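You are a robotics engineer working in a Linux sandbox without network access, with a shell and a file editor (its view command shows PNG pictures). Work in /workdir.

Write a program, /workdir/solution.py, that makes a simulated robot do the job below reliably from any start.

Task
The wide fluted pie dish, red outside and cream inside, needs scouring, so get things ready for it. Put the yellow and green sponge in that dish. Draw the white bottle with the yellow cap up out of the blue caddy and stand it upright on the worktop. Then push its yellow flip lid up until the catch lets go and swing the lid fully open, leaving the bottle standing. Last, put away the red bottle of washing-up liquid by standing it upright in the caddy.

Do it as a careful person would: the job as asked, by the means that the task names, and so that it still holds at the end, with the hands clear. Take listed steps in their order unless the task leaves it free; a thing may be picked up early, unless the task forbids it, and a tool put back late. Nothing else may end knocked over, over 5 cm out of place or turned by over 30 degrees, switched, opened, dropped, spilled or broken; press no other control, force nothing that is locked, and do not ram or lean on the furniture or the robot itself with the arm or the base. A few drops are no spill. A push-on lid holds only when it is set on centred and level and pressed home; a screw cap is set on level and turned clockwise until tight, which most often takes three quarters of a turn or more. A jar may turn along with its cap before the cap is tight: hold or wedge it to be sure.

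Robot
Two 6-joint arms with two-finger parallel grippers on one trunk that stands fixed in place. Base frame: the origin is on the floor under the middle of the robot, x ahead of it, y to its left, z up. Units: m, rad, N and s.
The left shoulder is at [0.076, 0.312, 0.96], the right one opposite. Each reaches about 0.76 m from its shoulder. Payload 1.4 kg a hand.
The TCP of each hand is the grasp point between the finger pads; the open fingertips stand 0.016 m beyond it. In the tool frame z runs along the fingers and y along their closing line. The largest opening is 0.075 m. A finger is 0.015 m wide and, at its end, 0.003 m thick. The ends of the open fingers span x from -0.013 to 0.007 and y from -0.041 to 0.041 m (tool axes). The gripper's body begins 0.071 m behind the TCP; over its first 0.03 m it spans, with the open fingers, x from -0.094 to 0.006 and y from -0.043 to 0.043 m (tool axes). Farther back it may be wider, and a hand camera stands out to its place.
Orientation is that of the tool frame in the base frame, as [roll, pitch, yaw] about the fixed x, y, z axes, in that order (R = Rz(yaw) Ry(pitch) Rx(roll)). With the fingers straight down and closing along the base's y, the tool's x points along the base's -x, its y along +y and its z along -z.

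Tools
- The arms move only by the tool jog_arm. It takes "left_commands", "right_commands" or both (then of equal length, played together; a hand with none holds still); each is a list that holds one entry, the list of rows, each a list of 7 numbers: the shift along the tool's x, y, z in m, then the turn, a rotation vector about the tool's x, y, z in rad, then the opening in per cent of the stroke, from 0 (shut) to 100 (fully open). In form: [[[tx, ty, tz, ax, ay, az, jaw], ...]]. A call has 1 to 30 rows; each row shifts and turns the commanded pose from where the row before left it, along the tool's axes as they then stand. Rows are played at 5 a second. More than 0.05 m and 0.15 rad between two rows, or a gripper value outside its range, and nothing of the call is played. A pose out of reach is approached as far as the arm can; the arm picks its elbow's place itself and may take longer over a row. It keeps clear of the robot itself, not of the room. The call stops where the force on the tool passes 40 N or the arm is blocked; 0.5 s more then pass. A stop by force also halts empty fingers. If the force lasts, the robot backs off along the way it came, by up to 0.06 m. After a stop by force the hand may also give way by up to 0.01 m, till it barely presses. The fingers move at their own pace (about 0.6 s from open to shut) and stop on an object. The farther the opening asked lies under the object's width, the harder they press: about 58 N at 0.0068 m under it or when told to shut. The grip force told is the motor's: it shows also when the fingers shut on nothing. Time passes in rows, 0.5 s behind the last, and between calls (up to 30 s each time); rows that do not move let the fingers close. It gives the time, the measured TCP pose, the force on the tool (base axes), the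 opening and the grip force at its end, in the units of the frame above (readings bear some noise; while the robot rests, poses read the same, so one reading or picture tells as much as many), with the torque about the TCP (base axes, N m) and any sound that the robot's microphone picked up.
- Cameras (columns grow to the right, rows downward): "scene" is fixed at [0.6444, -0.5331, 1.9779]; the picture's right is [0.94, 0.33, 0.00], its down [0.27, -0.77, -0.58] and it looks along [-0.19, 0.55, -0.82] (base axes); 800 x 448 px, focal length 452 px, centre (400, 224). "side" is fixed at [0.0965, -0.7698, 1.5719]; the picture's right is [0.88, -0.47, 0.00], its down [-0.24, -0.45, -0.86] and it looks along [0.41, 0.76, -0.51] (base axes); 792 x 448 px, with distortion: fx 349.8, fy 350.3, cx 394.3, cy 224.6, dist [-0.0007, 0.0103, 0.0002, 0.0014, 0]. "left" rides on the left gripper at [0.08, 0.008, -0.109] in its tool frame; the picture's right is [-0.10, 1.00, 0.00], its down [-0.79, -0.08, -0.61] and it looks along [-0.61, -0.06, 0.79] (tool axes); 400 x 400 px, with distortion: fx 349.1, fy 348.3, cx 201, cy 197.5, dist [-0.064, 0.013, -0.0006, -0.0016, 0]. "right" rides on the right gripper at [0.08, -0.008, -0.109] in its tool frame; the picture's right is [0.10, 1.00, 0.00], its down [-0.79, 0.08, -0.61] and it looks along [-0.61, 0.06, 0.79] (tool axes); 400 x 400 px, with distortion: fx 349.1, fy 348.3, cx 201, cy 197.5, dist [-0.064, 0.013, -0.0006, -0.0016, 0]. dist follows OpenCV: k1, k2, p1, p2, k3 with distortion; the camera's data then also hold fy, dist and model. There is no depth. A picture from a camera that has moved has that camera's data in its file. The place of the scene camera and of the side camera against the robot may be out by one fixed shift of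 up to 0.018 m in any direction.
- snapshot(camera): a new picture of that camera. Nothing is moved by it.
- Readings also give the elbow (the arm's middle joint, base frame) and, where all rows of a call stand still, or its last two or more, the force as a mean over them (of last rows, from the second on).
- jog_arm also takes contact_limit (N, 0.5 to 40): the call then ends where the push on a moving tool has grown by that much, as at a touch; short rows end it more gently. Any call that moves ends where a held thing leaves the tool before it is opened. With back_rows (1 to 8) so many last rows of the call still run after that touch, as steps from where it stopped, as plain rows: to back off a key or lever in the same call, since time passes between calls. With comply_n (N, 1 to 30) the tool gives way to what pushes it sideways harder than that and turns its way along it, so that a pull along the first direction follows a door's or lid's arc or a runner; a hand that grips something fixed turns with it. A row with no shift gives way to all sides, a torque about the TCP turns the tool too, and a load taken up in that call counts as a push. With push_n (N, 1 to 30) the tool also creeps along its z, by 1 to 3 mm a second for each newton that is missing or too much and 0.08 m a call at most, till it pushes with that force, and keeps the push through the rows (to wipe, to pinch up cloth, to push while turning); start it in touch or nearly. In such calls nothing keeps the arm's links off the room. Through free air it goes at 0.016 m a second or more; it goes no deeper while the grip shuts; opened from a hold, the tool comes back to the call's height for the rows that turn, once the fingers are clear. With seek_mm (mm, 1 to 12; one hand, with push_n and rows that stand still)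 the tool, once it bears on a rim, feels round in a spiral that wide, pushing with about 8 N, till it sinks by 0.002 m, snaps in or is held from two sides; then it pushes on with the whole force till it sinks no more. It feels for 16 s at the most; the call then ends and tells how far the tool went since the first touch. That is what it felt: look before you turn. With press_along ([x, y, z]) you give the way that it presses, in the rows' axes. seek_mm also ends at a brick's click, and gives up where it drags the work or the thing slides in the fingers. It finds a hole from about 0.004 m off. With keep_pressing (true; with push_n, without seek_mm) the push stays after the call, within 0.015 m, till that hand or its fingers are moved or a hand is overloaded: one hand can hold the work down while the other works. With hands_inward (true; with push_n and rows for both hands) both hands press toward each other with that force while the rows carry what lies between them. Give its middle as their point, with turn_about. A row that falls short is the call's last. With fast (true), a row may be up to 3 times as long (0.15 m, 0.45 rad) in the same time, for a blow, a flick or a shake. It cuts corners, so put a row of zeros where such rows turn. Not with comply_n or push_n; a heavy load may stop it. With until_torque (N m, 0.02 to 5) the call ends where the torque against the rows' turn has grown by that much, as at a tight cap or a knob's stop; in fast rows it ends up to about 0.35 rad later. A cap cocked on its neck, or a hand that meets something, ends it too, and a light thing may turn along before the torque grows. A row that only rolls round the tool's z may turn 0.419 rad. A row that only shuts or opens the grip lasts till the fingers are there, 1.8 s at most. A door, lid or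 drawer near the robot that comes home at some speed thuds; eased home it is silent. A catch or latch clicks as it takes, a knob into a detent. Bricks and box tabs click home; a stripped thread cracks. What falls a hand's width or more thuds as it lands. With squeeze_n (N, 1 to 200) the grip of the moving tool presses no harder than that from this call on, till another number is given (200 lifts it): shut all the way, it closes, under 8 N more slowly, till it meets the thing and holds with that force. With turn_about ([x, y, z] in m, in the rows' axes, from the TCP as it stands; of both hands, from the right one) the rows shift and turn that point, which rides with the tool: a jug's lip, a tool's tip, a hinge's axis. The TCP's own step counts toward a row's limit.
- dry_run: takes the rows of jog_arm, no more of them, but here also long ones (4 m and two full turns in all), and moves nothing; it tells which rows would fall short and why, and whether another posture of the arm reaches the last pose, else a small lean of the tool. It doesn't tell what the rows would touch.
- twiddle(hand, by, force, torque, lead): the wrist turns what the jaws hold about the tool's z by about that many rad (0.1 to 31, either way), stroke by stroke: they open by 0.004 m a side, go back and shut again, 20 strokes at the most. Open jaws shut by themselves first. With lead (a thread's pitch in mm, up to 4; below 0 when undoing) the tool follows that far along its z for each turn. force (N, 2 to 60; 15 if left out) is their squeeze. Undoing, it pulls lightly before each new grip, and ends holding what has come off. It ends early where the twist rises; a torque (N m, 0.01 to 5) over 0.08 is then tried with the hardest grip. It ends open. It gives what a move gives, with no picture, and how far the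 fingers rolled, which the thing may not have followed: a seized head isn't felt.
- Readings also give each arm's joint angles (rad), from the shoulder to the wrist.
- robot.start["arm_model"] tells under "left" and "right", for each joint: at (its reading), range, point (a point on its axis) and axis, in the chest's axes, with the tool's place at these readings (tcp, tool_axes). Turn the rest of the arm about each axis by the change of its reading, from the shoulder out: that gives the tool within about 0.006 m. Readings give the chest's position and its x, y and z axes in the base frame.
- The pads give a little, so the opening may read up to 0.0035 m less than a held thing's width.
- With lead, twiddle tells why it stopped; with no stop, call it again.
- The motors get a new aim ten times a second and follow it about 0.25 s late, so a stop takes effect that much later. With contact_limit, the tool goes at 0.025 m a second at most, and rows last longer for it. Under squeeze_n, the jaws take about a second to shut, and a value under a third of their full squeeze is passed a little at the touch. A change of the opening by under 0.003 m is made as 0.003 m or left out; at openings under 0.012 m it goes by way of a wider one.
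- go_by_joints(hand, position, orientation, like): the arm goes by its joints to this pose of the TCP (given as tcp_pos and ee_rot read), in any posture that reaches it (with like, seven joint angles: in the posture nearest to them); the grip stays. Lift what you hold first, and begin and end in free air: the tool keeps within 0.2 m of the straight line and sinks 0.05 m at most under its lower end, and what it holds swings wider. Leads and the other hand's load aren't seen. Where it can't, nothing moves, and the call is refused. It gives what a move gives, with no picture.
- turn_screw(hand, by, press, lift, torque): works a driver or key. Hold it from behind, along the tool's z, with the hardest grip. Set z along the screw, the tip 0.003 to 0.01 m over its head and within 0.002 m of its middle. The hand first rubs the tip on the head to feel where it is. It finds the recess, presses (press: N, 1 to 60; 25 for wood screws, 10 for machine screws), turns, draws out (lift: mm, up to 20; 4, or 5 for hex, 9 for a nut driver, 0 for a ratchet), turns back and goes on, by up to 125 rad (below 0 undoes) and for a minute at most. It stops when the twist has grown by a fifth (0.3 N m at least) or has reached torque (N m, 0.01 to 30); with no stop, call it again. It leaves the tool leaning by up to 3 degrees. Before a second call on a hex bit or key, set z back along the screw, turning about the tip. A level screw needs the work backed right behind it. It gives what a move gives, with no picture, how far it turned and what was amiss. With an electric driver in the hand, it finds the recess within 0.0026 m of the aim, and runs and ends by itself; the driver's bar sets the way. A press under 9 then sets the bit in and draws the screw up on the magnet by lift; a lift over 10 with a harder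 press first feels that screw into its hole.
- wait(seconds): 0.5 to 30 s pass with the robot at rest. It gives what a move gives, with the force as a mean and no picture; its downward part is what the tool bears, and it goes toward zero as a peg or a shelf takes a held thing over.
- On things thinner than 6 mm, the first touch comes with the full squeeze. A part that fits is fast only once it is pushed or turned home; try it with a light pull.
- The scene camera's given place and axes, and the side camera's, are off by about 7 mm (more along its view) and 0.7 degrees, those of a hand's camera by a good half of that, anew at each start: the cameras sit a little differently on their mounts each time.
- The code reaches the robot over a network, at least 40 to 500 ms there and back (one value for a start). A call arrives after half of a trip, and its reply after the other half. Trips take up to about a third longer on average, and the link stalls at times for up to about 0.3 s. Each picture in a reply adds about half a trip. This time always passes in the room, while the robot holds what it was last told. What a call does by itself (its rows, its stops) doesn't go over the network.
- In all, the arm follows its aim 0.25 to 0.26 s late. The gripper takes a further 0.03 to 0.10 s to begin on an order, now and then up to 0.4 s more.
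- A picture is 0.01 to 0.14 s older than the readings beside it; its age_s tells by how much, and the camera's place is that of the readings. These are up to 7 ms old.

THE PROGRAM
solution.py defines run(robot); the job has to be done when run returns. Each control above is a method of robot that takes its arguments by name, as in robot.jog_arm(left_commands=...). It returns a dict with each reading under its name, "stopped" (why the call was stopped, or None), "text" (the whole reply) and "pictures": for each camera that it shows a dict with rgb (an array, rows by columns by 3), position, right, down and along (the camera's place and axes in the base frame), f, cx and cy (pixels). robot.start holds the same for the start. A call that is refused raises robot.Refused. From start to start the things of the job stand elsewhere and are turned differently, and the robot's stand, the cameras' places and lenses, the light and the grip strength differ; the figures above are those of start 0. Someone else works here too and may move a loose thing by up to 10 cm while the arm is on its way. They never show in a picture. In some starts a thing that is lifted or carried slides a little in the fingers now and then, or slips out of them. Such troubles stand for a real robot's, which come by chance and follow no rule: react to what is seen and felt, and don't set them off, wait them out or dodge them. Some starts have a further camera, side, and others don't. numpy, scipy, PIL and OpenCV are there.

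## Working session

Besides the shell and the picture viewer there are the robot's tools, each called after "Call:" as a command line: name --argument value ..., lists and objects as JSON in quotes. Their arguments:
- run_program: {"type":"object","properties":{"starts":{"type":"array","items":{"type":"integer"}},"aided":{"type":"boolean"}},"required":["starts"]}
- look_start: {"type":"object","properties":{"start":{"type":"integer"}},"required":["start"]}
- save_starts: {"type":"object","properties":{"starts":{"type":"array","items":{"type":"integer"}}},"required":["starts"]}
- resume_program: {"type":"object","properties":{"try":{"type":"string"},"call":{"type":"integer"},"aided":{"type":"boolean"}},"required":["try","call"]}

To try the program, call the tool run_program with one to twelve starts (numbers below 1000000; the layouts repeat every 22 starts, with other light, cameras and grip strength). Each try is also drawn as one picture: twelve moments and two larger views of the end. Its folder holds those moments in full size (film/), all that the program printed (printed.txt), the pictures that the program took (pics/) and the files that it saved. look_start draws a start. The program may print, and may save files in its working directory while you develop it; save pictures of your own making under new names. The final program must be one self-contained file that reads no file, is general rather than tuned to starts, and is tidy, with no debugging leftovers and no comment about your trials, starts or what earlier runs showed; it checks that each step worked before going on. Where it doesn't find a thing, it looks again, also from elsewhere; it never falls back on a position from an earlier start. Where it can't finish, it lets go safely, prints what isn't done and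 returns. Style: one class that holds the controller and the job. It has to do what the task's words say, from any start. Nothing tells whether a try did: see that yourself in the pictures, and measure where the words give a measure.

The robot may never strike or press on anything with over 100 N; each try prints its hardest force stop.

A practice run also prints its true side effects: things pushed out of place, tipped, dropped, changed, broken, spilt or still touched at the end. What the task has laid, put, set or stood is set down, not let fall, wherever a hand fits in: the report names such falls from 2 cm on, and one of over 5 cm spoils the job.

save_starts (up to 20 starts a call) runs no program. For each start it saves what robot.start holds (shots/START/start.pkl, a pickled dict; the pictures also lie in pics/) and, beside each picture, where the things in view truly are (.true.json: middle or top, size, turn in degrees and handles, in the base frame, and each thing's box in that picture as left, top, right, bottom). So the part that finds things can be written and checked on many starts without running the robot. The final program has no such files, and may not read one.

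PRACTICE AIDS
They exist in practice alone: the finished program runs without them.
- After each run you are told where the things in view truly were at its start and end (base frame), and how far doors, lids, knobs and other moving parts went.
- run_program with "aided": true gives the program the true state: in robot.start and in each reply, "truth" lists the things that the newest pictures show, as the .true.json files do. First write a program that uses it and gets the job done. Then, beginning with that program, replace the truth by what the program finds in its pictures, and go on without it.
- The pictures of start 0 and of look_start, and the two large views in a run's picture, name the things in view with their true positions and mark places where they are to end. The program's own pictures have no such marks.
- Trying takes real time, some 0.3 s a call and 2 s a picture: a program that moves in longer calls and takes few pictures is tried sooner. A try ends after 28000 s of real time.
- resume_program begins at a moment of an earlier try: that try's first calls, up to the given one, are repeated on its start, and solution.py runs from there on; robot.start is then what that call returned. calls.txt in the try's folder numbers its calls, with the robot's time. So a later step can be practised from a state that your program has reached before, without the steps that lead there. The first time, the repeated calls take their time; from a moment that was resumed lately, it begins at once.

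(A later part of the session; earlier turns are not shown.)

```bash
cd /workdir && cat src/a_geom.py src/b_shapes.py src/c_vision.py
```

```text
"""Gets things ready for scouring the pie dish.

The sponge goes into the dish, the white bottle comes out of the caddy and has its flip lid opened, and the red bottle
goes into the caddy. Things are found by fitting their silhouettes to the pictures: roughly with the fixed cameras,
then closely with the camera of the hand that is to take them. Units are m, rad and N.
"""
from functools import lru_cache
from types import SimpleNamespace

import cv2
import numpy as np
from scipy.spatial.transform import Rotation

UP = np.array([0.0, 0.0, 1.0])
DEG = np.pi / 180
TOP = 0.923             # height of the worktop
EDGE = 0.36             # x of the worktop's front edge


# ---------------------------------------------------------------- geometry

def unit(vector):
    return vector / np.linalg.norm(vector, axis=-1, keepdims=True)


def turn(vector):
    """Rotation matrix (or a stack of them) of a rotation vector."""
    return Rotation.from_rotvec(vector).as_matrix()


def turn_between(a, b):
    """Rotation vector, in a's own axes, that leads from pose a to pose b."""
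    return Rotation.from_matrix(a[:3, :3].T @ b[:3, :3]).as_rotvec()


def level(heading):
    """Horizontal unit vector with this heading."""
    return np.stack([np.cos(heading), np.sin(heading), np.zeros_like(heading)], -1)


def wrap(angle, period=2 * np.pi):
    return (angle + period / 2) % period - period / 2


def mesh(*axes):
    """Every combination of the given values, one to a row."""
    return np.stack(np.meshgrid(*axes, indexing='ij'), -1).reshape(-1, len(axes))


def frame(position, axes):
    """Pose (or stack of poses) as a 4 x 4 matrix."""
    position = np.asarray(position, float)
    pose = np.zeros(np.broadcast_shapes(position.shape[:-1], axes.shape[:-2]) + (4, 4))
    pose[..., :3, :3], pose[..., :3, 3], pose[..., 3, 3] = axes, position, 1
    return pose


def frame_of(state):
    """Pose of a thing from its state: [x, y, z of its foot, yaw, lean about x, lean about y]."""
    return frame(state[..., :3], turn(state[..., [4, 5, 3]] * [1, 1, 0]) @ turn(state[..., 3:4] * UP))


def state_of(pose):
    """State of a thing that stands upright at this pose."""
    yaw = np.arctan2(pose[..., 1, :1], pose[..., 0, :1])
    return np.concatenate([pose[..., :3, 3], yaw, 0 * yaw, 0 * yaw], -1)


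def carried(pose, points):
    """Points given in a pose's frame, in the base frame."""
    return points @ np.swapaxes(pose[..., :3, :3], -1, -2) + pose[..., None, :3, 3]


def placed(state, points):
    return carried(frame_of(state), points)


def shifted(pose, shift):
    return frame(pose[..., :3, 3] + shift, pose[..., :3, :3])


def distance(a, b):
    """How far two states or points lie apart on the worktop."""
    return np.linalg.norm(a[..., :2] - b[..., :2], axis=-1)


def straight(start, end, count):
    """Evenly spaced poses on the way from one pose to another, without the first."""
    part = np.arange(1, count + 1)[:, None] / count
    return frame(start[:3, 3] + part * (end - start)[:3, 3], start[:3, :3] @ turn(part * turn_between(start, end)))


def minimise(cost, bounds, random, rounds=10, size=150):
    """Parameters within the bounds that make the cost least, by differential evolution."""
    low, high = np.array(bounds, float).T
    trials = np.vstack([(low + high) / 2, random.uniform(low, high, (5 * size, len(low)))])
    costs = cost(trials)
    for done in range(rounds):
        keep = np.argsort(costs)[:20]
        base, plus, minus = trials[keep][random.integers(20, size=(3, size))]
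        noise = random.normal(size=base.shape) * (high - low) * 0.06 * (1 - done / rounds)
        new = np.clip(base + (0.6 * (plus - minus) + noise) * (random.random(base.shape) < 0.7), low, high)
        trials, costs = np.vstack([trials[keep], new]), np.r_[costs[keep], cost(new)]
    return trials[costs.argmin()], costs.min()


# ---------------------------------------------------------------- the things

def ring(a, b, z, power=2.0, count=32):
    """Points of a level superellipse with half-axes a and b."""
    angle = np.linspace(0, 2 * np.pi, count, endpoint=False)
    circle = level(angle)
    return np.sign(circle) * abs(circle) ** (2 / power) * [a, b, 0] + z * UP


def rounded(a, b, radius, z):
    """Points of a level rectangle with half-sides a and b and rounded corners."""
    points = ring(radius, radius, z, count=24) @ turn(UP * np.pi / 24)
    return points + np.sign(points) * [a - radius, b - radius, 0]


def piece(colour_name, *rings):
    """A convex piece of one colour."""
    return colour_name, np.vstack(rings)


SPONGE = [piece('green', rounded(0.048, 0.0325, 0.004, 0.024), rounded(0.048, 0.0325, 0.004, 0.032)),
          piece('foam', rounded(0.048, 0.0325, 0.004, 0.0), rounded(0.048, 0.0325, 0.004, 0.024))]
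DISH = [piece('pale', ring(0.124, 0.124, 0.045))]
CADDY = [piece('blue', rounded(0.165, 0.115, 0.025, 0.0), rounded(0.18, 0.13, 0.035, 0.115)),
         piece('blue', mesh([-0.065, 0.065], [-0.004, 0.004], [0.115, 0.21]))]
WHITE_BODY = [piece('pale', ring(0.018, 0.018, 0.184), ring(0.0172, 0.0172, 0.191)),
              piece('pale', ring(0.027, 0.019, 0.17, 2.2), ring(0.018, 0.018, 0.184)),
              piece('pale', ring(0.04, 0.023, 0.135, 2.4), ring(0.039, 0.023, 0.148, 2.4),
                    ring(0.0355, 0.0222, 0.157, 2.3), ring(0.027, 0.019, 0.17, 2.2)),
              piece('pale', ring(0.04, 0.023, 0.0, 2.4), ring(0.04, 0.023, 0.135, 2.4))]
RED_BOTTLE = [piece('red', ring(0.039, 0.025, 0.1, 2.4), ring(0.039, 0.025, 0.128, 2.4),
                    ring(0.0355, 0.0235, 0.14, 2.4), ring(0.0255, 0.019, 0.16, 2.2)),
              piece('red', ring(0.0255, 0.019, 0.16, 2.2), ring(0.016, 0.014, 0.18)),
              piece('red', ring(0.016, 0.014, 0.18), ring(0.012, 0.012, 0.196)),
              piece('pale', ring(0.015, 0.015, 0.196), ring(0.015, 0.015, 0.211)),
              piece('pale', ring(0.009, 0.009, 0.211), ring(0.009, 0.009, 0.223), ring(0.007, 0.007, 0.225)),
              piece('red', ring(0.034, 0.023, 0.07, 2.4), ring(0.039, 0.025, 0.1, 2.4)),
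              piece('red', ring(0.036, 0.022, 0.0, 2.4), ring(0.039, 0.025, 0.006, 2.4),
                    ring(0.039, 0.025, 0.04, 2.4), ring(0.034, 0.023, 0.07, 2.4))]

HINGE = np.array([0.0, 0.02, 0.207])        # the white bottle's y leads from the lid's tab to its hinge
LID_ANGLES = np.arange(0, 151, 10) * DEG


def on_lid(angle, points):
    """Where points of the shut flip lid come to lie when it is open by this angle."""
    return (points - HINGE) @ turn([-angle, 0, 0]).T + HINGE


def lid_arc(angle):
    """Point under the lid at which a fingertip swings it at this angle, and the pitch of the fingers there."""
    radius = np.interp(angle, [10 * DEG, 60 * DEG], [0.033, 0.027])
    return on_lid(angle, HINGE + [0, -radius, 0.003]), np.interp(angle, [10 * DEG, 120 * DEG], [10 * DEG, 25 * DEG])


def white_bottle(angle):
    """The white bottle with its lid open by this angle."""
    lid = np.vstack([ring(0.0195, 0.0195, 0.205), ring(0.0195, 0.0195, 0.2135), ring(0.018, 0.018, 0.2148)])
    return [piece('yellow', ring(0.0195, 0.0195, 0.191), ring(0.0195, 0.0195, 0.205)),
            piece('yellow', on_lid(angle, lid))] + WHITE_BODY


# shape, band: its silhouette, and the width of the strip along it that is searched
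# yaws, tilts: the turns to try, and the angles by which it may come to rest tipped about its own x, both in degrees
# blocks: what it takes up, as [half length, half width, corner radius, height, wall or 0 if solid, y of the middle]
# height, spot, width, squeeze: where it is gripped, with which spot of the tool, how wide it is there and how hard
# grips: bounds of the hand's pitch and roll on it, and of how far off its middle it may be taken
# weight, middle, hull: its weight, the height at which that acts, and points on its outside
THINGS = {
    'white bottle': SimpleNamespace(
        shape=white_bottle(0), band=0.005, yaws=[0], tilts=[90, -90],
        blocks=[[0.04, 0.023, 0.018, 0.16, 0, 0], [0.028, 0.022, 0.021, 0.215, 0, 0]],
        height=0.203, spot=(-0.007, 0, -0.002), width=0.039, squeeze=200, grips=[(-5 * DEG, 15 * DEG), (0, 0), (0, 0)],
        weight=6.5, middle=0.095, hull=np.vstack([ring(0.04, 0.023, z, 2.4, 8) for z in (0, 0.07, 0.14)])),
    'red bottle': SimpleNamespace(
        shape=RED_BOTTLE, band=0.005, yaws=range(-90, 90, 30), tilts=[90, -90],
        blocks=[[0.039, 0.025, 0.02, 0.15, 0, 0], [0.025, 0.019, 0.018, 0.175, 0, 0], [0.015, 0.015, 0.015, 0.226, 0, 0]],
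        height=0.203, spot=(-0.007, 0, -0.002), width=0.03, squeeze=200, grips=[(-8 * DEG, 15 * DEG), (0, 0), (0, 0)],
        weight=5.0, middle=0.085, hull=np.vstack([ring(0.039, 0.025, z, 2.4, 8) for z in (0, 0.065, 0.13)])),
    'caddy': SimpleNamespace(
        shape=CADDY, band=0.012, yaws=[0, -15, 15], tilts=[],
        blocks=[[0.176, 0.126, 0.03, 0.118, 0.01, 0], [0.17, 0.005, 0.002, 0.14, 0, 0],
                [0.125, 0.005, 0.002, 0.18, 0, 0], [0.085, 0.005, 0.002, 0.212, 0, 0]]),
    'dish': SimpleNamespace(shape=DISH, band=0.008, yaws=[0], tilts=[], blocks=[[0.118, 0.118, 0.118, 0.046, 0.018, 0]]),
    'sponge': SimpleNamespace(
        shape=SPONGE, band=0.007, yaws=range(-80, 100, 20), tilts=[90, -90, 180], blocks=[[0.048, 0.033, 0.004, 0.032, 0, 0]],
        height=0.02, spot=(0, 0, 0), width=0.042, squeeze=10,
        grips=[(35 * DEG, 110 * DEG), (-18 * DEG, 18 * DEG), (-0.025, 0.025)],
        weight=0.0, middle=0.016, hull=mesh([-0.048, 0, 0.048], [-0.032, 0.032], [0, 0.032]))}
BOTTLES = 'white bottle', 'red bottle'


def around(block, margin):
    """Points whose hull holds a block with this much to spare."""
    length, width, corner, height, wall, middle = block
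    sizes = np.add([length, width, corner], margin + wall / 2)
    return np.vstack([rounded(*sizes, -margin), rounded(*sizes, height + margin)]) + [0, middle, 0]


@lru_cache(None)
def posture(name, tilt=0, lid=0.0):
    """A thing as it rests at this tilt, with its origin under the point where it is gripped; own is its own frame."""
    thing = SimpleNamespace(**vars(THINGS[name]), name=name, tilt=tilt, own=np.eye(4))
    if name == 'white bottle' and lid:
        thing.shape, thing.blocks = white_bottle(lid), thing.blocks + [[0.02, 0.02, 0.02, 0.24, 0, 0.034]]
    if tilt:
        axes = turn([tilt * DEG, 0, 0])
        lowest = min((points @ axes[2]).min() for _, points in thing.shape)
        thing.own = frame([0, -thing.height * axes[1, 2], -lowest], axes)
        thing.shape = [(colour_name, carried(thing.own, points)) for colour_name, points in thing.shape]
        thing.hull, thing.height = carried(thing.own, thing.hull), max(thing.height * axes[2, 2] - lowest, 0.02)
        boxes = [(points.min(0), points.max(0)) for _, points in thing.shape]
        thing.blocks = [[*(high - low)[:2] / 2, 0.004, high[2], 0, (low + high)[1] / 2] for low, high in boxes]
        thing.yaws = range(-90, 90, 10)
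        if name == 'sponge' and abs(tilt) == 90:
            thing.width = 0.026
    return thing


# Where things are set down: the floor's height, how high a thing has to be lifted to get in or out, and the bounds of
# its place (x and y in the site's frame), of how far it may lean, and of how far short of that place it may hover.
SITES = {
    'worktop': SimpleNamespace(floor=0.0, lift=0.045, bounds=[(EDGE + 0.08, 0.6), (-0.5, 0.3), (0, 0), (0, 0)]),
    'dish': SimpleNamespace(floor=0.008, lift=0.07, bounds=[(-0.035, 0.035), (-0.035, 0.035), (0, 30 * DEG), (0, 0.07)]),
    'caddy': SimpleNamespace(floor=0.004, lift=0.15, bounds=[(-0.11, 0.11), (-0.066, -0.06), (0, 10 * DEG), (0, 0)])}
HEADINGS = (-120 * DEG, 120 * DEG)

# Bounds of the left hand's height and pitch on the white bottle, and of the right hand's slant to the lid.
LID_CHOICES = [(0.11, 0.13), (0, 14 * DEG), (0, 22 * DEG)]



# Bounds of the hand's first and last pitch on a bottle that it raises, and of how far it turns and drags the bottle.
RAISING_CHOICES = [HEADINGS, (0, 110 * DEG), (-5 * DEG, 50 * DEG), (-60 * DEG, 60 * DEG), (0, 0.12)]
# ---------------------------------------------------------------- pictures

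def make_view(picture):
    """A picture with its camera. axes holds the camera's right, down and along as rows; error is how far off it may
    show a known thing; glint is the width in pixels up to which a gap in a colour is taken for a highlight."""
    rgb = cv2.GaussianBlur(np.asarray(picture['rgb'], np.float32), (0, 0), 0.7)
    pixels = rgb[::4, ::4].reshape(-1, 3) + 1
    grey = pixels[(pixels.min(1) > 0.65 * pixels.max(1)) & (pixels.max(1) < 245)]
    rgb /= np.median(np.vstack([grey / grey.mean(1, keepdims=True), np.ones((100, 3))]), 0)
    return SimpleNamespace(
        rgb=rgb, clear=np.ones(rgb.shape[:2], np.float32), colours={}, error=0.003, glint=1,
        position=np.array(picture['position'], float),
        axes=Rotation.from_matrix([picture['right'], picture['down'], picture['along']]).as_matrix(),
        focal=np.array([picture['f'], picture.get('fy', picture['f'])]), centre=np.array([picture['cx'], picture['cy']]),
        dist=np.array(picture.get('dist', np.zeros(5)), float))


def project(view, points):
    local = (points - view.position) @ view.axes.T
    xy = np.clip(local[..., :2] / np.maximum(local[..., 2:], 0.005), -2.5, 2.5)
    x, y = xy[..., 0], xy[..., 1]
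    r2 = x * x + y * y
    k1, k2, p1, p2, k3 = view.dist
    gain = 1 + r2 * (k1 + r2 * (k2 + r2 * k3))
    bent = np.stack([x * gain + 2 * p1 * x * y + p2 * (r2 + 2 * x * x),
                     y * gain + 2 * p2 * x * y + p1 * (r2 + 2 * y * y)], -1)
    return bent * view.focal + view.centre


def paint(view, image, points, value):
    """Fill the part of an image that a convex body covers."""
    cv2.fillConvexPoly(image, cv2.convexHull(np.round(project(view, points)).astype(np.int32)), value)


def hide(view, points):
    """Mark the part of the picture behind a convex body as telling nothing."""
    paint(view, view.clear, points, 0)


def sample(image, pixels):
    """Image values at fractional pixels; zero outside the picture."""
    flat = pixels.reshape(-1, 2).astype(np.float32)
    count = len(flat)
    flat = np.pad(flat, ((0, 1024 - count % 1024), (0, 0)))
    values = cv2.remap(image, flat.reshape(-1, 1024, 2), None, cv2.INTER_LINEAR, borderValue=0)
    return values.ravel()[:count].reshape(pixels.shape[:-1])


def colour(view, name):
    """How strongly each pixel shows the colour, and whether it counts as that colour."""
    if name not in view.colours:
        r, g, b = np.moveaxis(view.rgb, 2, 0)
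        if name == 'foam':
            strength = np.minimum(r, g)
            member = (colour(view, 'yellow')[1] > 0) | (strength > 185)
        elif name == 'blue':
            strength = b - r
            member = (strength > 0.33 * b + 6) & (b - g > 0.17 * b + 2)
        elif name == 'red':
            strength = r - np.maximum(g, b)
            member = strength > 0.45 * r + 8
        elif name == 'yellow':
            strength = np.minimum(r, g) - b
            member = (strength > 0.26 * r + 8) & (g > 0.66 * r)
        elif name == 'green':
            strength = np.minimum(g - (r + b) / 2, g - r)
            member = (g - (r + b) / 2 > 0.05 * g + 3) & (g - r > 0.03 * g + 1) & (r < 185)
        elif name == 'pale':
            strength = view.rgb.min(2)
            member = (strength > 100) & (strength > 0.6 * view.rgb.max(2))
        else:
            strength = -60 * np.log(g + 10)
            member = g < 0.8 * cv2.dilate(g, np.ones((15, 15), np.uint8))
        images = strength, member.astype(np.float32)
        if name in ('yellow', 'red', 'blue'):
            kernel = cv2.getStructuringElement(cv2.MORPH_ELLIPSE, (view.glint, view.glint))
            images = [cv2.morphologyEx(image, cv2.MORPH_CLOSE, kernel) for image in images]
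        view.colours[name] = images
    return view.colours[name]


def outline(view, shape, state, count=90):
    """Points on a shape's silhouette (in its own frame), their outward normals in the picture and their colours."""
    pose = frame_of(state)
    pixels = [project(view, carried(pose, points)) for _, points in shape]
    hulls = [cv2.convexHull(p.astype(np.float32), returnPoints=False)[:, 0] for p in pixels]
    sides = [np.roll(p[hull], -1, 0) - p[hull] for p, hull in zip(pixels, hulls)]
    lengths = [np.linalg.norm(side, axis=1) + 1e-9 for side in sides]
    normals = [np.c_[side[:, 1], -side[:, 0]] / length[:, None] for side, length in zip(sides, lengths)]
    spacing = np.clip(np.linalg.norm([length.sum() for length in lengths]) / count, 1.5, 400 / count)
    depths = [np.linalg.norm(carried(pose, points).mean(0) - view.position) for _, points in shape]
    found = []
    for i, (name, points) in enumerate(shape):
        ends = np.cumsum(lengths[i])
        along = np.arange(0, ends[-1], spacing)
        side = np.searchsorted(ends, along, 'right')
        part = (1 - (ends[side] - along) / lengths[i][side])[:, None]
        spots = points[hulls[i][side]] * (1 - part) + points[np.roll(hulls[i], -1)[side]] * part
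        border = project(view, carried(pose, spots))
        keep = np.ones(len(spots), bool)
        for j, (other, _) in enumerate(shape):
            if j != i and not (name == 'green' and depths[i] < depths[j]):
                beyond = border + (1 + view.glint / 2 if other == name else 1.5) * normals[i][side]
                gap = ((beyond[:, None] - pixels[j][hulls[j]]) * normals[j]).sum(2).max(1)
                keep &= gap > (0 if other == name or j > i else -3)
        found.append((spots[keep], normals[i][side][keep], np.full(keep.sum(), name, object)))
    return [np.concatenate(column) for column in zip(*found)]


def shares(names, pale):
    """How much each point of an outline counts: each colour alike, but pale less, as walls and shade mimic its edges."""
    weights = np.array([(pale if name == 'pale' else 1) / max((names == name).sum(), 10) for name in names])
    return weights / weights.sum()


def search(view, shape, states, shifts, band):
    """Among the states, each moved by each shift, the one that best has the shape's colours just inside its
    silhouette and not just outside. Gives its score and that state."""
    blur = 0.5 * band * view.focal[0] / np.linalg.norm(placed(states[len(states) // 2], shape[0][1]).mean(0) - view.position)
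    images = {name: cv2.GaussianBlur(colour(view, name)[1] * view.clear, (0, 0), np.clip(blur, 0.5, 10))
              for name, _ in shape}
    best = 0.0, states[0]
    for state in states:
        spots, normals, names = outline(view, shape, state, 44)
        points, outward = placed(state, spots), band * normals @ view.axes[:2]
        score = np.zeros(len(shifts))
        for name in set(names):
            mine = names == name
            inside = sample(images[name], project(view, (points - outward)[mine] + shifts[:, None]))
            outside = sample(images[name], project(view, (points + outward)[mine] + shifts[:, None]))
            score += (inside - outside) @ shares(names, 0.25)[mine]
        if score.max() > best[0]:
            best = score.max(), state + np.r_[shifts[score.argmax()], 0, 0, 0]
    return best


def edges(view, name, pixels, normals, reach):
    """How far along each normal the colour ends; NaN where it does not within reach."""
    strength, member = colour(view, name)
    steps = np.arange(-reach - 3, reach + 3.1, 0.5)
    line = pixels[:, None] + steps[:, None] * normals[:, None]
    values, within, clear = sample(strength, line), sample(member, line), sample(view.clear, line)
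    fall = np.maximum(values[:, 4:-8] - values[:, 8:-4], 0)
    wanted = (within[:, :-12] + within[:, 2:-10] > 0.8) & (within[:, 12:] < 0.6)
    if name == 'pale':
        values = np.array([sample(channel, line) for channel in cv2.split(view.rgb)])
        fall = np.linalg.norm(values[..., 4:-8] - values[..., 8:-4], axis=0)
        wanted = (fall > 8) & (fall >= np.roll(fall, 1, 1)) & (fall >= np.roll(fall, -1, 1))
    steps = steps[6:-6]
    merit = fall * wanted * (clear[:, 12:] > 0.9) * np.exp(-0.5 * (steps / reach) ** 2)
    weight = fall ** 2 * (abs(steps - steps[merit.argmax(1)][:, None]) < 1.6) + 1e-9
    return np.where(merit.max(1) > 2, (weight * steps).sum(1) / weight.sum(1), np.nan)


def fit(view, shape, state, prior, spread, reaches=(10, 7, 5, 3, 3, 3)):
    """Pull the shape's silhouette onto its colours' edges. Gives the state, and which share of its first colour's
    edges was found."""
    spread, support = np.maximum(spread, 1e-6), 0.0
    for reach in reaches:
        spots, normals, names = outline(view, shape, state)
        pixels, *moved = project(view, placed(state + 1e-5 * np.eye(7, 6, -1), spots))
        misses = np.full(len(spots), np.nan)
        for name in set(names):
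            mine = names == name
            misses[mine] = edges(view, name, pixels[mine], normals[mine], reach)
        seen = sample(view.clear, pixels) > 0.9
        good = seen & np.isfinite(misses)
        rows, misses = ((np.array(moved) - pixels) * normals).sum(2).T[good] / 1e-5, misses[good]
        main = names == shape[0][0]
        support = (abs(misses[main[good]]) < 2).sum() / max((seen & main).sum(), min(0.4 * main.sum(), 20), 1)
        share, change = 0.25 * good.sum() * shares(names[good], 0.8), np.zeros(6)
        for scale in (0.7 * reach, 0.45 * reach, 0.3 * reach):
            weight = share / (1 + ((misses - rows @ change) / scale) ** 2) ** 2
            change = np.linalg.solve(rows.T @ (rows * weight[:, None]) + np.diag(spread ** -2),
                                     rows.T @ (weight * misses) + (prior - state) / spread ** 2)
        state = state + change
    return state, support


def contrast(view, shape, state):
    """How well the picture's edges, of whatever colour, run along the shape's silhouette."""
    spots, normals, _ = outline(view, shape, state)
    pixels = project(view, placed(state, spots))
    steps = [sample(channel, pixels + 2 * normals) - sample(channel, pixels - 2 * normals) for channel in cv2.split(view.rgb)]
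    return np.average(np.sqrt(np.linalg.norm(steps, axis=0)), weights=sample(view.clear, pixels) + 1e-6)


def find(view, thing, guess, reach=0.12):
    """State of a thing within reach of a guess, or None if the picture doesn't show it there."""
    cells = int(np.ceil(reach / 0.13))
    middles, steps = np.linspace(-reach, reach, 2 * cells + 1)[1::2], np.arange(-reach, reach, 0.007 * cells) / cells
    states = guess + mesh(middles, middles, [0], np.radians(thing.yaws), [0], [0])
    states = states[(abs(states[:, 0] - EDGE - 0.27) < 0.27 + reach / cells) | (cells == 1)]
    heights = np.array([-1, 0, 1]) * view.error if view.error > 0.01 else [0.0]
    score, state = search(view, thing.shape, states, mesh(steps, steps, heights), thing.band)
    spread = [0.02, 0.02, np.ptp(heights) / 4, 0.3 if len(thing.yaws) > 1 else 0, 0, 0]
    state, support = fit(view, thing.shape, state, state, spread, (10, 10, 8) if thing.name == 'caddy' else (4, 3, 3))
    plain = distance(state, guess) < 0.03 or in_sight(view, thing.shape, state) > 0.5
    return state if plain and score > 0.25 and support > 0.35 else None


def coverage(view, shape, state):
    """How many pixels of a shape show its colours, less those that show no thing's colour at all."""
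    bare = 1 - np.max([colour(view, name)[1] for name in ('red', 'blue', 'yellow', 'green', 'pale')], 0)
    votes = np.zeros_like(bare)
    for name, points in sorted(shape, key=lambda one: -np.linalg.norm(placed(state, one[1]).mean(0) - view.position)):
        mask = np.zeros(bare.shape, np.uint8)
        paint(view, mask, placed(state, points), 1)
        votes = np.where(mask, colour(view, name)[1] - bare, votes)
    return (votes * view.clear).sum()


def in_sight(view, shape, state):
    """The share of a shape's silhouette that nothing is known to hide."""
    return sample(view.clear, project(view, placed(state, outline(view, shape, state)[0]))).mean()


def has_moved(view, thing, before, now):
    """Whether the picture speaks for a new state rather than the old one, even if that is partly hidden."""
    if distance(before, now) < 2.2 * thing.band:
        return False
    old, new = (search(view, thing.shape, state[None], np.zeros((1, 3)), thing.band)[0] for state in (before, now))
    return new > old + 0.4 * (1 - in_sight(view, thing.shape, before)) ** 2


def raised(shape, height):
    """The shape with its origin moved up to this height."""
    return [(name, points - height * UP) for name, points in shape]


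def locate(view, shapes, height, guess, yaws, reach):
    """State of a thing that a hand's camera sees from close by, within reach of a guess, and in any of these shapes;
    and how well it fits.

    The hand's readings are some degrees off, so the thing seems to lean: here, about its point at the given height."""
    shapes = [raised(shape, height) for shape in shapes]
    guess = guess + np.r_[height * UP, 0, 0, 0]
    ray = unit(guess[:3] - view.position)
    view.glint = 1 + 2 * round(0.005 * view.focal[0] / np.linalg.norm(guess[:3] - view.position))
    across = unit(np.cross(ray, view.axes[0]))
    steps = np.arange(-reach, reach + 1e-6, 0.004)
    shifts = mesh(steps, steps, np.linspace(-reach, reach, 5)) @ np.array([across, np.cross(ray, across), ray])
    states = guess + np.outer(np.radians(yaws), np.eye(6)[3])
    _, state, shape = max(((*search(view, shape, states, shifts, 0.005), shape) for shape in shapes), key=lambda found: found[0])
    prior, spread = np.r_[guess[:3], state[3:]], [reach / 2] * 3 + [0.3 if len(yaws) > 1 else 0.1, 0.06, 0.06]
    state, _ = fit(view, shape, state, prior, spread)
    leans = np.outer(np.arange(-9, 9.1, 0.5) * DEG, np.r_[0, 0, 0, 0, unit(ray[:2])])
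    state = max(np.r_[state[:4], 0, 0] + leans, key=lambda state: contrast(view, shape, state))
    state, support = fit(view, shape, state, prior, spread, (4, 3, 3))
    return np.r_[state[:3] - height * UP, guess[3] + wrap(state[3] - guess[3], np.pi), state[4:]], support


def lid_angle(view, state):
    """How far the flip lid is open on the white bottle, for the state that locate has given."""
    height, steps = THINGS['white bottle'].height, np.arange(-0.006, 0.0061, 0.002)
    states, shifts = state[None] + np.r_[height * UP, 0, 0, 0], mesh(steps, steps, steps)
    return max(LID_ANGLES, key=lambda angle: search(view, raised(white_bottle(angle)[:2], height), states, shifts, 0.002)[0])
```

```bash
cd /workdir && cat src/d_arm.py src/e_room.py src/f_grips.py src/z1_motion.py
```

```text
# ---------------------------------------------------------------- the arms

BASE = {'left': np.array([0.06, 0.3, 0.96]), 'right': np.array([0.06, -0.3, 0.96])}
OTHER = {'left': 'right', 'right': 'left'}
SHOULDER, UPPER, FORE, WRIST = 0.02, 0.264, np.hypot(0.245, 0.06), 0.074
CRANK = np.arctan2(0.06, 0.245)
WRIST_TO_TCP = np.array([0.044, 0.0, 0.166])
LOWEST = np.array([-2.0, -1.536, CRANK + 0.1, -1.536, -1.536, -2.06])
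HIGHEST = np.array([2.0, 2.06, 3.05, 1.536, 1.536, 2.06])
STIFFNESS = np.array([80.0, 80.0, 80.0, 10.0, 10.0, 10.0])        # N m / rad
FRICTION = np.array([0.008, 0.014, 0.012, 0.007, 0.008, 0.006])   # rad that a moving joint trails its aim
STROKE = 0.075
DRIFT = np.array([0.025, 0.025, 0.035])                           # how far the readings' error varies with the posture
HEAVY = 3.9             # a load that bends the wrist so far that jog_arm, unlike go_by_joints, takes the arm for blocked

# Corners of one open finger's tip, of that whole finger and of the palm, in the tool frame.
FINGERTIP = np.array([[0.0058, 0.0463, -0.014], [0.0055, 0.0428, 0.002], [0.005, 0.0402, 0.016],
                      [0.0042, 0.0378, 0.016], [-0.0065, 0.0376, 0.016], [-0.02, 0.0376, 0.001]])
FINGER = np.vstack([FINGERTIP, [[0.007, 0.066, -0.056], [0.007, 0.0376, -0.056], [-0.065, 0.0376, -0.04],
                                [-0.065, 0.06, -0.056]]])
PALM = mesh([-0.1, 0.007], [-0.07, 0.07], [-0.056, -0.06])
NAIL = (-0.0015, 0.0, 0.016)        # the end of the shut fingers
MIRROR = np.array([1, -1, 1])


def pointing(heading, pitch, roll=0.0):
    """Tool axes with the fingers along a heading and pitched down; at zero roll they close level, camera below."""
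    heading, pitch, roll = np.broadcast_arrays(heading, pitch, roll)
    angles = np.stack([heading, pitch + np.pi / 2, roll], -1)
    return Rotation.from_euler('ZYZ', angles.reshape(-1, 3)).as_matrix().reshape(heading.shape + (3, 3))


def reaching(point, axes, spot):
    """The pose with these axes that puts a spot of the tool on a point."""
    return frame(point - axes @ np.asarray(spot, float), axes)


def backed(pose, way):
    """The pose drawn back along the fingers."""
    return shifted(pose, -way * pose[..., :3, 2])


def facing(hand, out=0.22, height=0.22, pitch=30 * DEG, heading=0.0):
    """A pose in front of the worktop, facing it; by default the one in which the hand is parked."""
    return frame(BASE[hand] + out * level(heading) + height * UP, pointing(heading, pitch))


def forward(hand, joints):
    """The tool's pose, and a point on each joint's axis with its direction."""
    swing, lift, elbow, bend, side, roll = np.moveaxis(joints[..., None], -2, 0)
    out = level(swing[..., 0])
    across = np.cross(UP, out)
    shoulder = BASE[hand] + SHOULDER * out
    middle = shoulder + UPPER * (np.sin(lift) * out + np.cos(lift) * UP)
    slope = lift + elbow - CRANK
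    cuff = middle + FORE * (np.sin(slope) * out + np.cos(slope) * UP)
    ahead = np.sin(lift + elbow + bend) * out + np.cos(lift + elbow + bend) * UP
    wrist = cuff + WRIST * ahead
    under = np.cross(across, ahead)
    z = np.cos(side) * ahead + np.sin(side) * across
    x = np.cos(roll) * under + np.sin(roll) * np.cross(z, under)
    axes = np.stack([x, np.cross(z, x), z], -1)
    return (frame(wrist + axes @ WRIST_TO_TCP, axes),
            np.stack([BASE[hand] + 0 * out, shoulder, middle, cuff, wrist, wrist], -2),
            np.stack([UP + 0 * out, across, across, across, -under, z], -2))


def inverse(hand, pose):
    """Joint angles for a pose. Out of reach, the elbow comes out beyond its range, the more the farther."""
    x, z = pose[..., :3, 0], pose[..., :3, 2]
    wrist = pose[..., :3, 3] - pose[..., :3, :3] @ WRIST_TO_TCP - BASE[hand]
    swing = np.arctan2(wrist[..., 1], wrist[..., 0])
    out = level(swing)
    side = np.arcsin(np.clip((z * np.cross(UP, out)).sum(-1), -1, 1))
    pitch = np.arctan2(-z[..., 2], (z * out).sum(-1))
    under = -np.sin(pitch)[..., None] * out - np.cos(pitch)[..., None] * UP
    roll = np.arctan2((x * np.cross(z, under)).sum(-1), (x * under).sum(-1))
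    far = (wrist * out).sum(-1) - SHOULDER - WRIST * np.cos(pitch)
    high = wrist[..., 2] + WRIST * np.sin(pitch)
    span = np.hypot(far, high)
    lift = np.arctan2(far, high) - np.arccos(np.clip((span ** 2 + UPPER ** 2 - FORE ** 2) / (2 * span * UPPER), -1, 1))
    elbow = CRANK + np.arccos(np.clip((span ** 2 - UPPER ** 2 - FORE ** 2) / (2 * UPPER * FORE), -1, 1))
    bend = pitch + np.pi / 2 - lift - elbow
    return np.stack([swing, lift, elbow - 5 * np.maximum(span - UPPER - FORE, 0), bend, side, roll], -1)


def slack(joints):
    """How far the joints are from the nearest end of their ranges."""
    return np.minimum(joints - LOWEST, HIGHEST - joints).min(-1)


def yielding(hand, joints, force, spot=(0.0, 0.0, 0.0)):
    """How far each soft joint gives under a force that acts at a spot of the tool."""
    pose, points, axes = forward(hand, joints)
    lever = carried(pose, np.array([spot], float)) - points
    return (axes * np.cross(lever, np.asarray(force, float)[..., None, :])).sum(-1) / STIFFNESS


def rows_through(poses):
    """Rows for jog_arm that lead from each pose to the next: one each, or more where one would be too long."""
    for start, end in zip(poses, poses[1:]):
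        way = max(np.linalg.norm((end - start)[:3, 3]) / 0.049, np.linalg.norm(turn_between(start, end)) / 0.148)
        for pose in straight(start, end, int(way) + 1):
            yield [*(pose - start)[:3, 3] @ start[:3, :3], *turn_between(start, pose)]
            start = pose


def corners_of(postures):
    """The few postures of a path between which the joints can move evenly, and not too far at a time."""
    first = 0
    for last in range(1, len(postures)):
        chord, ways = postures[last] - postures[first], np.array(postures[first:last]) - postures[first]
        aside = ways - np.outer(ways @ chord, chord) / (chord @ chord + 1e-9)
        if abs(aside).max() > 0.015 or abs(chord).max() > 0.4:
            first = last - 1
            yield postures[first]
    yield postures[-1]


# ---------------------------------------------------------------- room to move

# Balls [x, y, z, radius] in the tool frame; a finger's are given for shut jaws.
FINGER_BALLS = np.array([[-0.001, 0.001, 0.010, 0.006], [-0.007, 0.002, -0.004, 0.011], [-0.005, 0.005, -0.024, 0.012],
                         [-0.03, 0.005, -0.024, 0.012], [-0.008, 0.013, -0.045, 0.015], [-0.05, 0.013, -0.045, 0.015]])
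HAND_BALLS = np.vstack([mesh([-0.012, -0.05, -0.085], [-0.027, 0, 0.027], [-0.078], [0.02]),
                        mesh([-0.044], [0], [-0.11, -0.14, -0.17], [0.036]),
                        mesh([0, 0.025, 0.05], [0], [-0.123], [0.012]), [[0.081, 0, -0.118, 0.022]]])
FINGERS = 2 * len(FINGER_BALLS)

# The worktop and the robot's trunk, each as a state with a block like those of the things.
FURNITURE = [(np.array([EDGE + 1, 0, 0, 0]), [1, 2, 0.001, 0, 0, 0]), (np.zeros(4), [0.05, 0.05, 0.05, 1, 0, 0])]


def arm_balls(hand, joints, opening):
    """Centres and radii of balls that cover the fingers, then the hand and the forearm."""
    pose, points, _ = forward(hand, joints)
    finger = FINGER_BALLS + [0, opening / 2, 0, 0]
    balls = np.vstack([finger, finger * [*MIRROR, 1], HAND_BALLS])
    part = np.linspace(0, 1, 6)[:, None]
    forearm = points[..., 2:3, :] * (1 - part) + points[..., 3:4, :] * part
    return np.concatenate([carried(pose, balls[:, :3]), forearm], -2), np.r_[balls[:, 3], np.full(len(part), 0.045)]


def room(centres, radii, blocks):
    """Least distance from the balls to the blocks; below zero inside one."""
    xs, ys, zs = np.ascontiguousarray(np.moveaxis(centres - TOP * UP, -1, 0), np.float32)
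    least = np.ones(xs.shape, np.float32)
    for state, (length, width, corner, height, wall, middle) in blocks:
        x, y, yaw = (state[..., i, None].astype(np.float32) for i in (0, 1, 3))
        u = abs((xs - x) * np.cos(yaw) + (ys - y) * np.sin(yaw)) - (length - corner)
        v = abs((ys - y) * np.cos(yaw) - (xs - x) * np.sin(yaw) - middle) - (width - corner)
        beside = corner_distance(u, v) - corner
        least = np.minimum(least, corner_distance(abs(beside) - wall / 2 if wall else beside, zs - height))
    return (least - radii).min(-1)


def solid(blocks):
    return [(state, [*block[:4], 0, block[5]]) for state, block in blocks]


def corner_distance(u, v):
    """Signed distance from the quadrant in which u and v are both negative."""
    return np.sqrt(np.maximum(u, 0) ** 2 + np.maximum(v, 0) ** 2) + np.minimum(np.maximum(u, v), 0)


def apart(first, second):
    """Least distance between two sets of balls."""
    (a, a_radii), (b, b_radii) = [(centres.astype(np.float32), radii.astype(np.float32)) for centres, radii in (first, second)]
    squares = (a * a).sum(-1)[..., :, None] + (b * b).sum(-1)[..., None, :] - 2 * a @ np.swapaxes(b, -1, -2)
    return (np.sqrt(np.maximum(squares, 0)) - a_radii[:, None] - b_radii).min((-1, -2))


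def crowding(margin):
    """Cost of a margin: 1 for none, falling off quickly with room to spare."""
    return np.exp(-np.maximum(margin, 0) / 0.012) + np.maximum(-margin, 0) / 0.003


# ---------------------------------------------------------------- grips; all of these take stacks of choices as well

def nearest(heading, line):
    """Of the two ways along a line, the heading that is nearer to the given one."""
    return heading - wrap(heading - line, np.pi)


def grip_on(thing, state, choice):
    """The tool's pose on a thing, for a choice of [heading, pitch, roll, way off its middle]."""
    heading, pitch, roll, off = choice.T
    if thing.name == 'sponge':
        heading = nearest(heading, state[..., 3])
    point = state[..., :3] + (thing.height + 0.02 * abs(roll))[..., None] * UP - off[..., None] * level(heading)
    return reaching(point, turn(roll[..., None] * level(heading)) @ pointing(heading, pitch), thing.spot)


def held_as(thing, state, choice):
    """The tool's pose in the frame of the thing it holds; the pads take out the roll as they shut."""
    return np.linalg.inv(frame_of(state)) @ grip_on(thing, state, choice * [1, 1, 0, 1])


def landing(name, site, origin, grip, choice):
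    """A held thing's poses over a site and on it, for a choice of [x, y, lean, way short, the hand's heading]."""
    x, y, lean, short, heading = choice.T
    yaw = origin[..., 3]
    foot = origin[..., :3] + x[..., None] * level(yaw) + y[..., None] * level(yaw + np.pi / 2) + SITES[site].floor * UP
    upright = turn((heading - np.arctan2(-grip[..., 0, 1], grip[..., 1, 1]))[..., None] * UP)
    leaning = frame(foot + 0.045 * np.sin(lean)[..., None] * UP, turn(lean[..., None] * level(heading - np.pi / 2)) @ upright)
    hover = shifted(leaning, SITES[site].lift * UP - short[..., None] * level(heading))
    return hover, leaning if name == 'sponge' else frame(foot, upright)


def raising(thing, state, choice, part):
    """A tipped bottle's own pose, and the tool's on its cap, part of the way up, for a choice within RAISING_CHOICES.

    The bottle turns on the edge of its foot, and its cap turns between the pads."""
    heading, first, last, swing, drag = choice.T
    side, across = np.sign(thing.tilt), state[3] + np.pi / 2
    start = frame_of(state) @ thing.own
    edge = carried(start, np.array([[0, -0.022 * side, 0]]))[0]
    axes = turn(part * swing[..., None] * UP) @ turn(-part * thing.tilt * DEG * level(state[3]))
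    own = frame(edge - axes @ edge - min(1.3 * part, 1) * side * drag[..., None] * level(across), axes) @ start
    tool = pointing(nearest(heading, across) + part * swing, first + part * (last - first))
    return own, reaching(own[..., :3, 3] + THINGS[thing.name].height * own[..., :3, 2], tool, thing.spot)


def holding(state, choice):
    """The left hand's pose on the white bottle's body, for a choice within LID_CHOICES."""
    height, pitch, _ = choice.T
    return frame_of(state) @ reaching(height[..., None] * UP, pointing(0.0, pitch), (0, 0, 0.008))


def lid_dislike(choice):
    """A steep left hand, or a right one with little slant, lets the left hand hide the cap from the right camera."""
    _, pitch, slant = choice.T
    return (pitch / (15 * DEG)) ** 2 + (slant / (14 * DEG) - 1) ** 2


def touching(state, choice, point, pitch=0.0):
    """The right hand's pose, flat on its side, with the end of its shut fingers at a point of the white bottle."""
    return frame_of(state) @ reaching(np.array(point), pointing(np.pi / 2 + choice.T[2], pitch, np.pi / 2), NAIL)


# ---------------------------------------------------------------- the controller and the job

class Job:
    """Things are kept where the scene camera sees them; each arm has an offset from there to its own readings."""

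    def __init__(self, robot):
        self.robot = robot
        self.reading = dict(robot.start)
        self.random = np.random.default_rng(0)
        self.things = {}                # each thing's state
        self.tilts = dict.fromkeys(THINGS, 0)
        self.shown = {}                 # where the scene camera last showed each thing
        self.unsure = set(THINGS)       # things that have to be seen again before their place is relied on
        self.lid = 0.0                  # the flip lid's angle when it was last seen
        self.lid_pushes, self.lid_swung = 0, False
        self.border = None              # y beyond which other things may stand on the worktop
        self.usual_offset = None
        self.legs = ()                  # the way that the held thing is to go
        self.arms = {}
        for hand in BASE:
            pose = self.pose(hand)
            self.arms[hand] = SimpleNamespace(
                aim=pose, goal=inverse(hand, pose), sense=np.zeros(6), jaw=100.0, force=np.zeros(3), spot=np.zeros(3),
                offset=np.zeros(3), lean=np.zeros(3), mount=np.zeros(6), holds=None, grip=None)
            self.forget(hand)

    # ---- readings

    def pose(self, hand):
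        axes = Rotation.from_euler('xyz', self.reading[hand + '_ee_rot']).as_matrix()
        return frame(self.reading[hand + '_tcp_pos'], axes)

    def joints(self, hand):
        return inverse(hand, self.pose(hand))

    def gap(self, hand):
        return self.reading[hand + '_finger_gap']

    def grips(self, hand):
        """Whether the hand still has what it has picked up."""
        return self.arms[hand].holds is not None and self.gap(hand) > 0.012

    def target(self, hand):
        """The pose that the tool was last sent to."""
        return forward(hand, self.arms[hand].goal)[0]

    def miss(self, hand):
        return (self.pose(hand) - self.target(hand))[:3, 3]

    # ---- moving

    def jog(self, hand, rows, **options):
        rows = [[*map(float, row), self.arms[hand].jaw] for row in rows]
        self.reading.update(self.robot.jog_arm(**{hand + '_commands': [rows]}, **options))
        self.check_stop(hand)

    def go(self, hand, pose):
        """Command a pose outright."""
        self.reading.update(self.robot.go_by_joints(
            hand=hand, position=pose[:3, 3].tolist(), like=self.reading[hand + '_joint angles'],
            orientation=Rotation.from_matrix(pose[:3, :3]).as_euler('xyz').tolist()))
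        self.arms[hand].aim = pose

    def relax(self, hand):
        """Go on from the pose that the tool has, whatever it was told before."""
        self.arms[hand].goal, self.arms[hand].force = self.joints(hand), np.zeros(3)
        self.go(hand, self.pose(hand))

    def check_stop(self, hand):
        reason = self.reading['stopped']
        if reason:
            self.relax(hand)
            raise RuntimeError(f'the {hand} arm stopped: {reason}')

    def play(self, hand, goals, force=None):
        """Lead the joints through the goals, aiming off for friction and for the force on the tool.

        Without a force the move is through free air, and where it ends teaches the arm's model."""
        arm, free = self.arms[hand], force is None
        force = -arm.model[12] * UP if free else force
        goals = np.atleast_2d(goals)
        if slack(goals).min() < -0.02:
            raise RuntimeError(f'a pose is out of reach of the {hand} arm')
        forces = np.linspace(force if free else arm.force, force, len(goals) + 1)[1:]
        aims, before = [], self.joints(hand)
        for goal, give in zip(goals, yielding(hand, goals, forces, arm.spot)):
            moves = abs(goal - before) > 0.002
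            arm.sense, before = np.where(moves, np.sign(goal - before), arm.sense), np.where(moves, goal, before)
            aims.append(np.clip(goal - give + arm.sense * arm.model[:6] + arm.model[6:12], LOWEST, HIGHEST))
        arm.goal, arm.force = goals[-1], force
        if arm.holds and force[2] < -HEAVY:
            for aim in corners_of(aims):
                self.go(hand, forward(hand, aim)[0])
                self.check_stop(hand)
        else:
            poses = [arm.aim, *forward(hand, np.array(aims))[0]]
            rows, arm.aim = [*rows_through(poses), np.zeros(6)], poses[-1]
            for first in range(0, len(rows), 30):
                self.jog(hand, rows[first:first + 30])
        if arm.holds and not self.grips(hand):
            raise RuntimeError(f'the {arm.holds} has left the {hand} hand')
        if free:
            self.learn(hand)

    def forget(self, hand):
        """Start the arm's model afresh: each joint's friction, each joint's steady offset, and the weight in the hand."""
        arm = self.arms[hand]
        arm.model, arm.doubt = np.r_[FRICTION, np.zeros(7)], np.diag(np.r_[0.6 * FRICTION, 0.3 * FRICTION, 0] ** 2)

    def learn(self, hand):
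        """Kalman step on the arm's model, from how far the resting joints stand off their aims."""
        arm, joints = self.arms[hand], self.joints(hand)
        rows = np.c_[np.diag(arm.sense), np.eye(6), -yielding(hand, joints, -UP, arm.spot)]
        arm.doubt += np.diag(np.r_[0.08 * FRICTION, 0.15 * FRICTION, 0] ** 2)
        gain = arm.doubt @ rows.T @ np.linalg.inv(rows @ arm.doubt @ rows.T + np.diag((0.3 * FRICTION) ** 2))
        arm.model += gain @ np.clip(inverse(hand, arm.aim) - joints - rows @ arm.model, -0.05, 0.05)
        arm.doubt -= gain @ rows @ arm.doubt

    def bear(self, hand, weight):
        """Tell the arm's model what the hand is expected to bear from now on."""
        arm = self.arms[hand]
        arm.doubt[12, :] = arm.doubt[:, 12] = 0
        arm.model[12], arm.doubt[12, 12] = weight, (0.15 * weight) ** 2

    def line(self, hand, pose, step=0.025, force=None):
        """Move the tool straight to a pose, slowing down at the end."""
        start = self.target(hand)
        way = np.linalg.norm((pose - start)[:3, 3]) + 0.2 * np.linalg.norm(turn_between(start, pose))
        poses = straight(start, pose, 4 * (int(way / step) + 1))
        self.play(hand, inverse(hand, poses[[*range(2, len(poses), 4), -1]]), force)

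    def swing(self, hand, *postures, step=0.11):
        """Move the joints evenly through these postures."""
        corners = np.array([self.arms[hand].goal, *postures])
        ways = np.r_[0, np.cumsum(abs(np.diff(corners, axis=0)).max(1) + 1e-6)]
        stops = np.linspace(0, ways[-1], int(ways[-1] / step) + 2)[1:]
        self.play(hand, np.transpose([np.interp(stops, ways, angles) for angles in corners.T]))

    def settle(self, hand, within):
        """In free air, aim again until the tool reads where it should be."""
        for _ in range(2):
            if np.linalg.norm(self.miss(hand)) > within:
                self.play(hand, self.arms[hand].goal)
        if np.linalg.norm(self.miss(hand)) > 4 * within:
            raise RuntimeError(f'something is in the way of the {hand} arm')

    def jaws(self, hand, opening, squeeze=200):
        self.arms[hand].jaw = 100 * opening / STROKE
        self.jog(hand, np.zeros((3, 6)), squeeze_n=squeeze)

    def travel(self, hand, pose):
        """Move to a pose by a way that keeps clear of the things and of the other arm, and keeps a bottle upright."""
        arm, other = self.arms[hand], OTHER[hand]
        start, end = arm.goal, inverse(hand, pose)
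        blocks, opening = self.blocks(hand, self.things, arm.holds), self.gap(hand)
        centres, radii = arm_balls(other, self.joints(other), self.gap(other))
        other_arm = centres + arm.offset - self.arms[other].offset, radii

        def corners(detours):
            return np.linspace(start, end, 4) + np.pad(detours.reshape(-1, 2, 6), ((0, 0), (1, 1), (0, 0)))

        def margins(detours, count):
            joints = np.linspace(corners(detours)[:, :-1], corners(detours)[:, 1:], count + 1)[1:]
            found = [self.margin(hand, joints, opening, blocks, arm.model[12]),
                     apart(arm_balls(hand, joints, opening), other_arm)]
            if arm.holds:
                load = forward(hand, joints)[0] @ np.linalg.inv(arm.grip)
                found.append(self.load_margin(hand, self.thing(arm.holds), load, blocks + FURNITURE))
                if arm.holds != 'sponge':
                    found.append(0.2 * (25 * DEG - np.arccos(np.clip(load[..., 2, 2], -1, 1))))
            return np.min(found, 0)

        def cost(detours):
            length = np.linalg.norm(np.diff(corners(detours), axis=1), axis=2).sum(1)
            return crowding(margins(detours, 8) - 0.02).mean((0, 2)) + 0.1 * length

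        detours = np.zeros((1, 12))
        for enough, spread in ((0.04, 0.3), (0.01, 0.6), (0.003, 1.0)):
            if margins(detours, 20).min() < enough:
                found, least = minimise(cost, [(-spread, spread)] * 12, self.random, rounds=16, size=50)
                detours = found[None] if least < cost(detours)[0] else detours
        margin = margins(detours, 20)
        if margin.min() < min(0, margin[0, 0, 0] - 0.003, margin[-1, 0, -1] - 0.003):
            raise RuntimeError(f'there is no clear way for the {hand} arm')
        self.swing(hand, *corners(detours)[0, 1:], step=0.07 if arm.holds else 0.11)

    def park(self, hand):
        if abs(self.arms[hand].goal - inverse(hand, facing(hand))).max() > 0.01:
            self.travel(hand, facing(hand))
```

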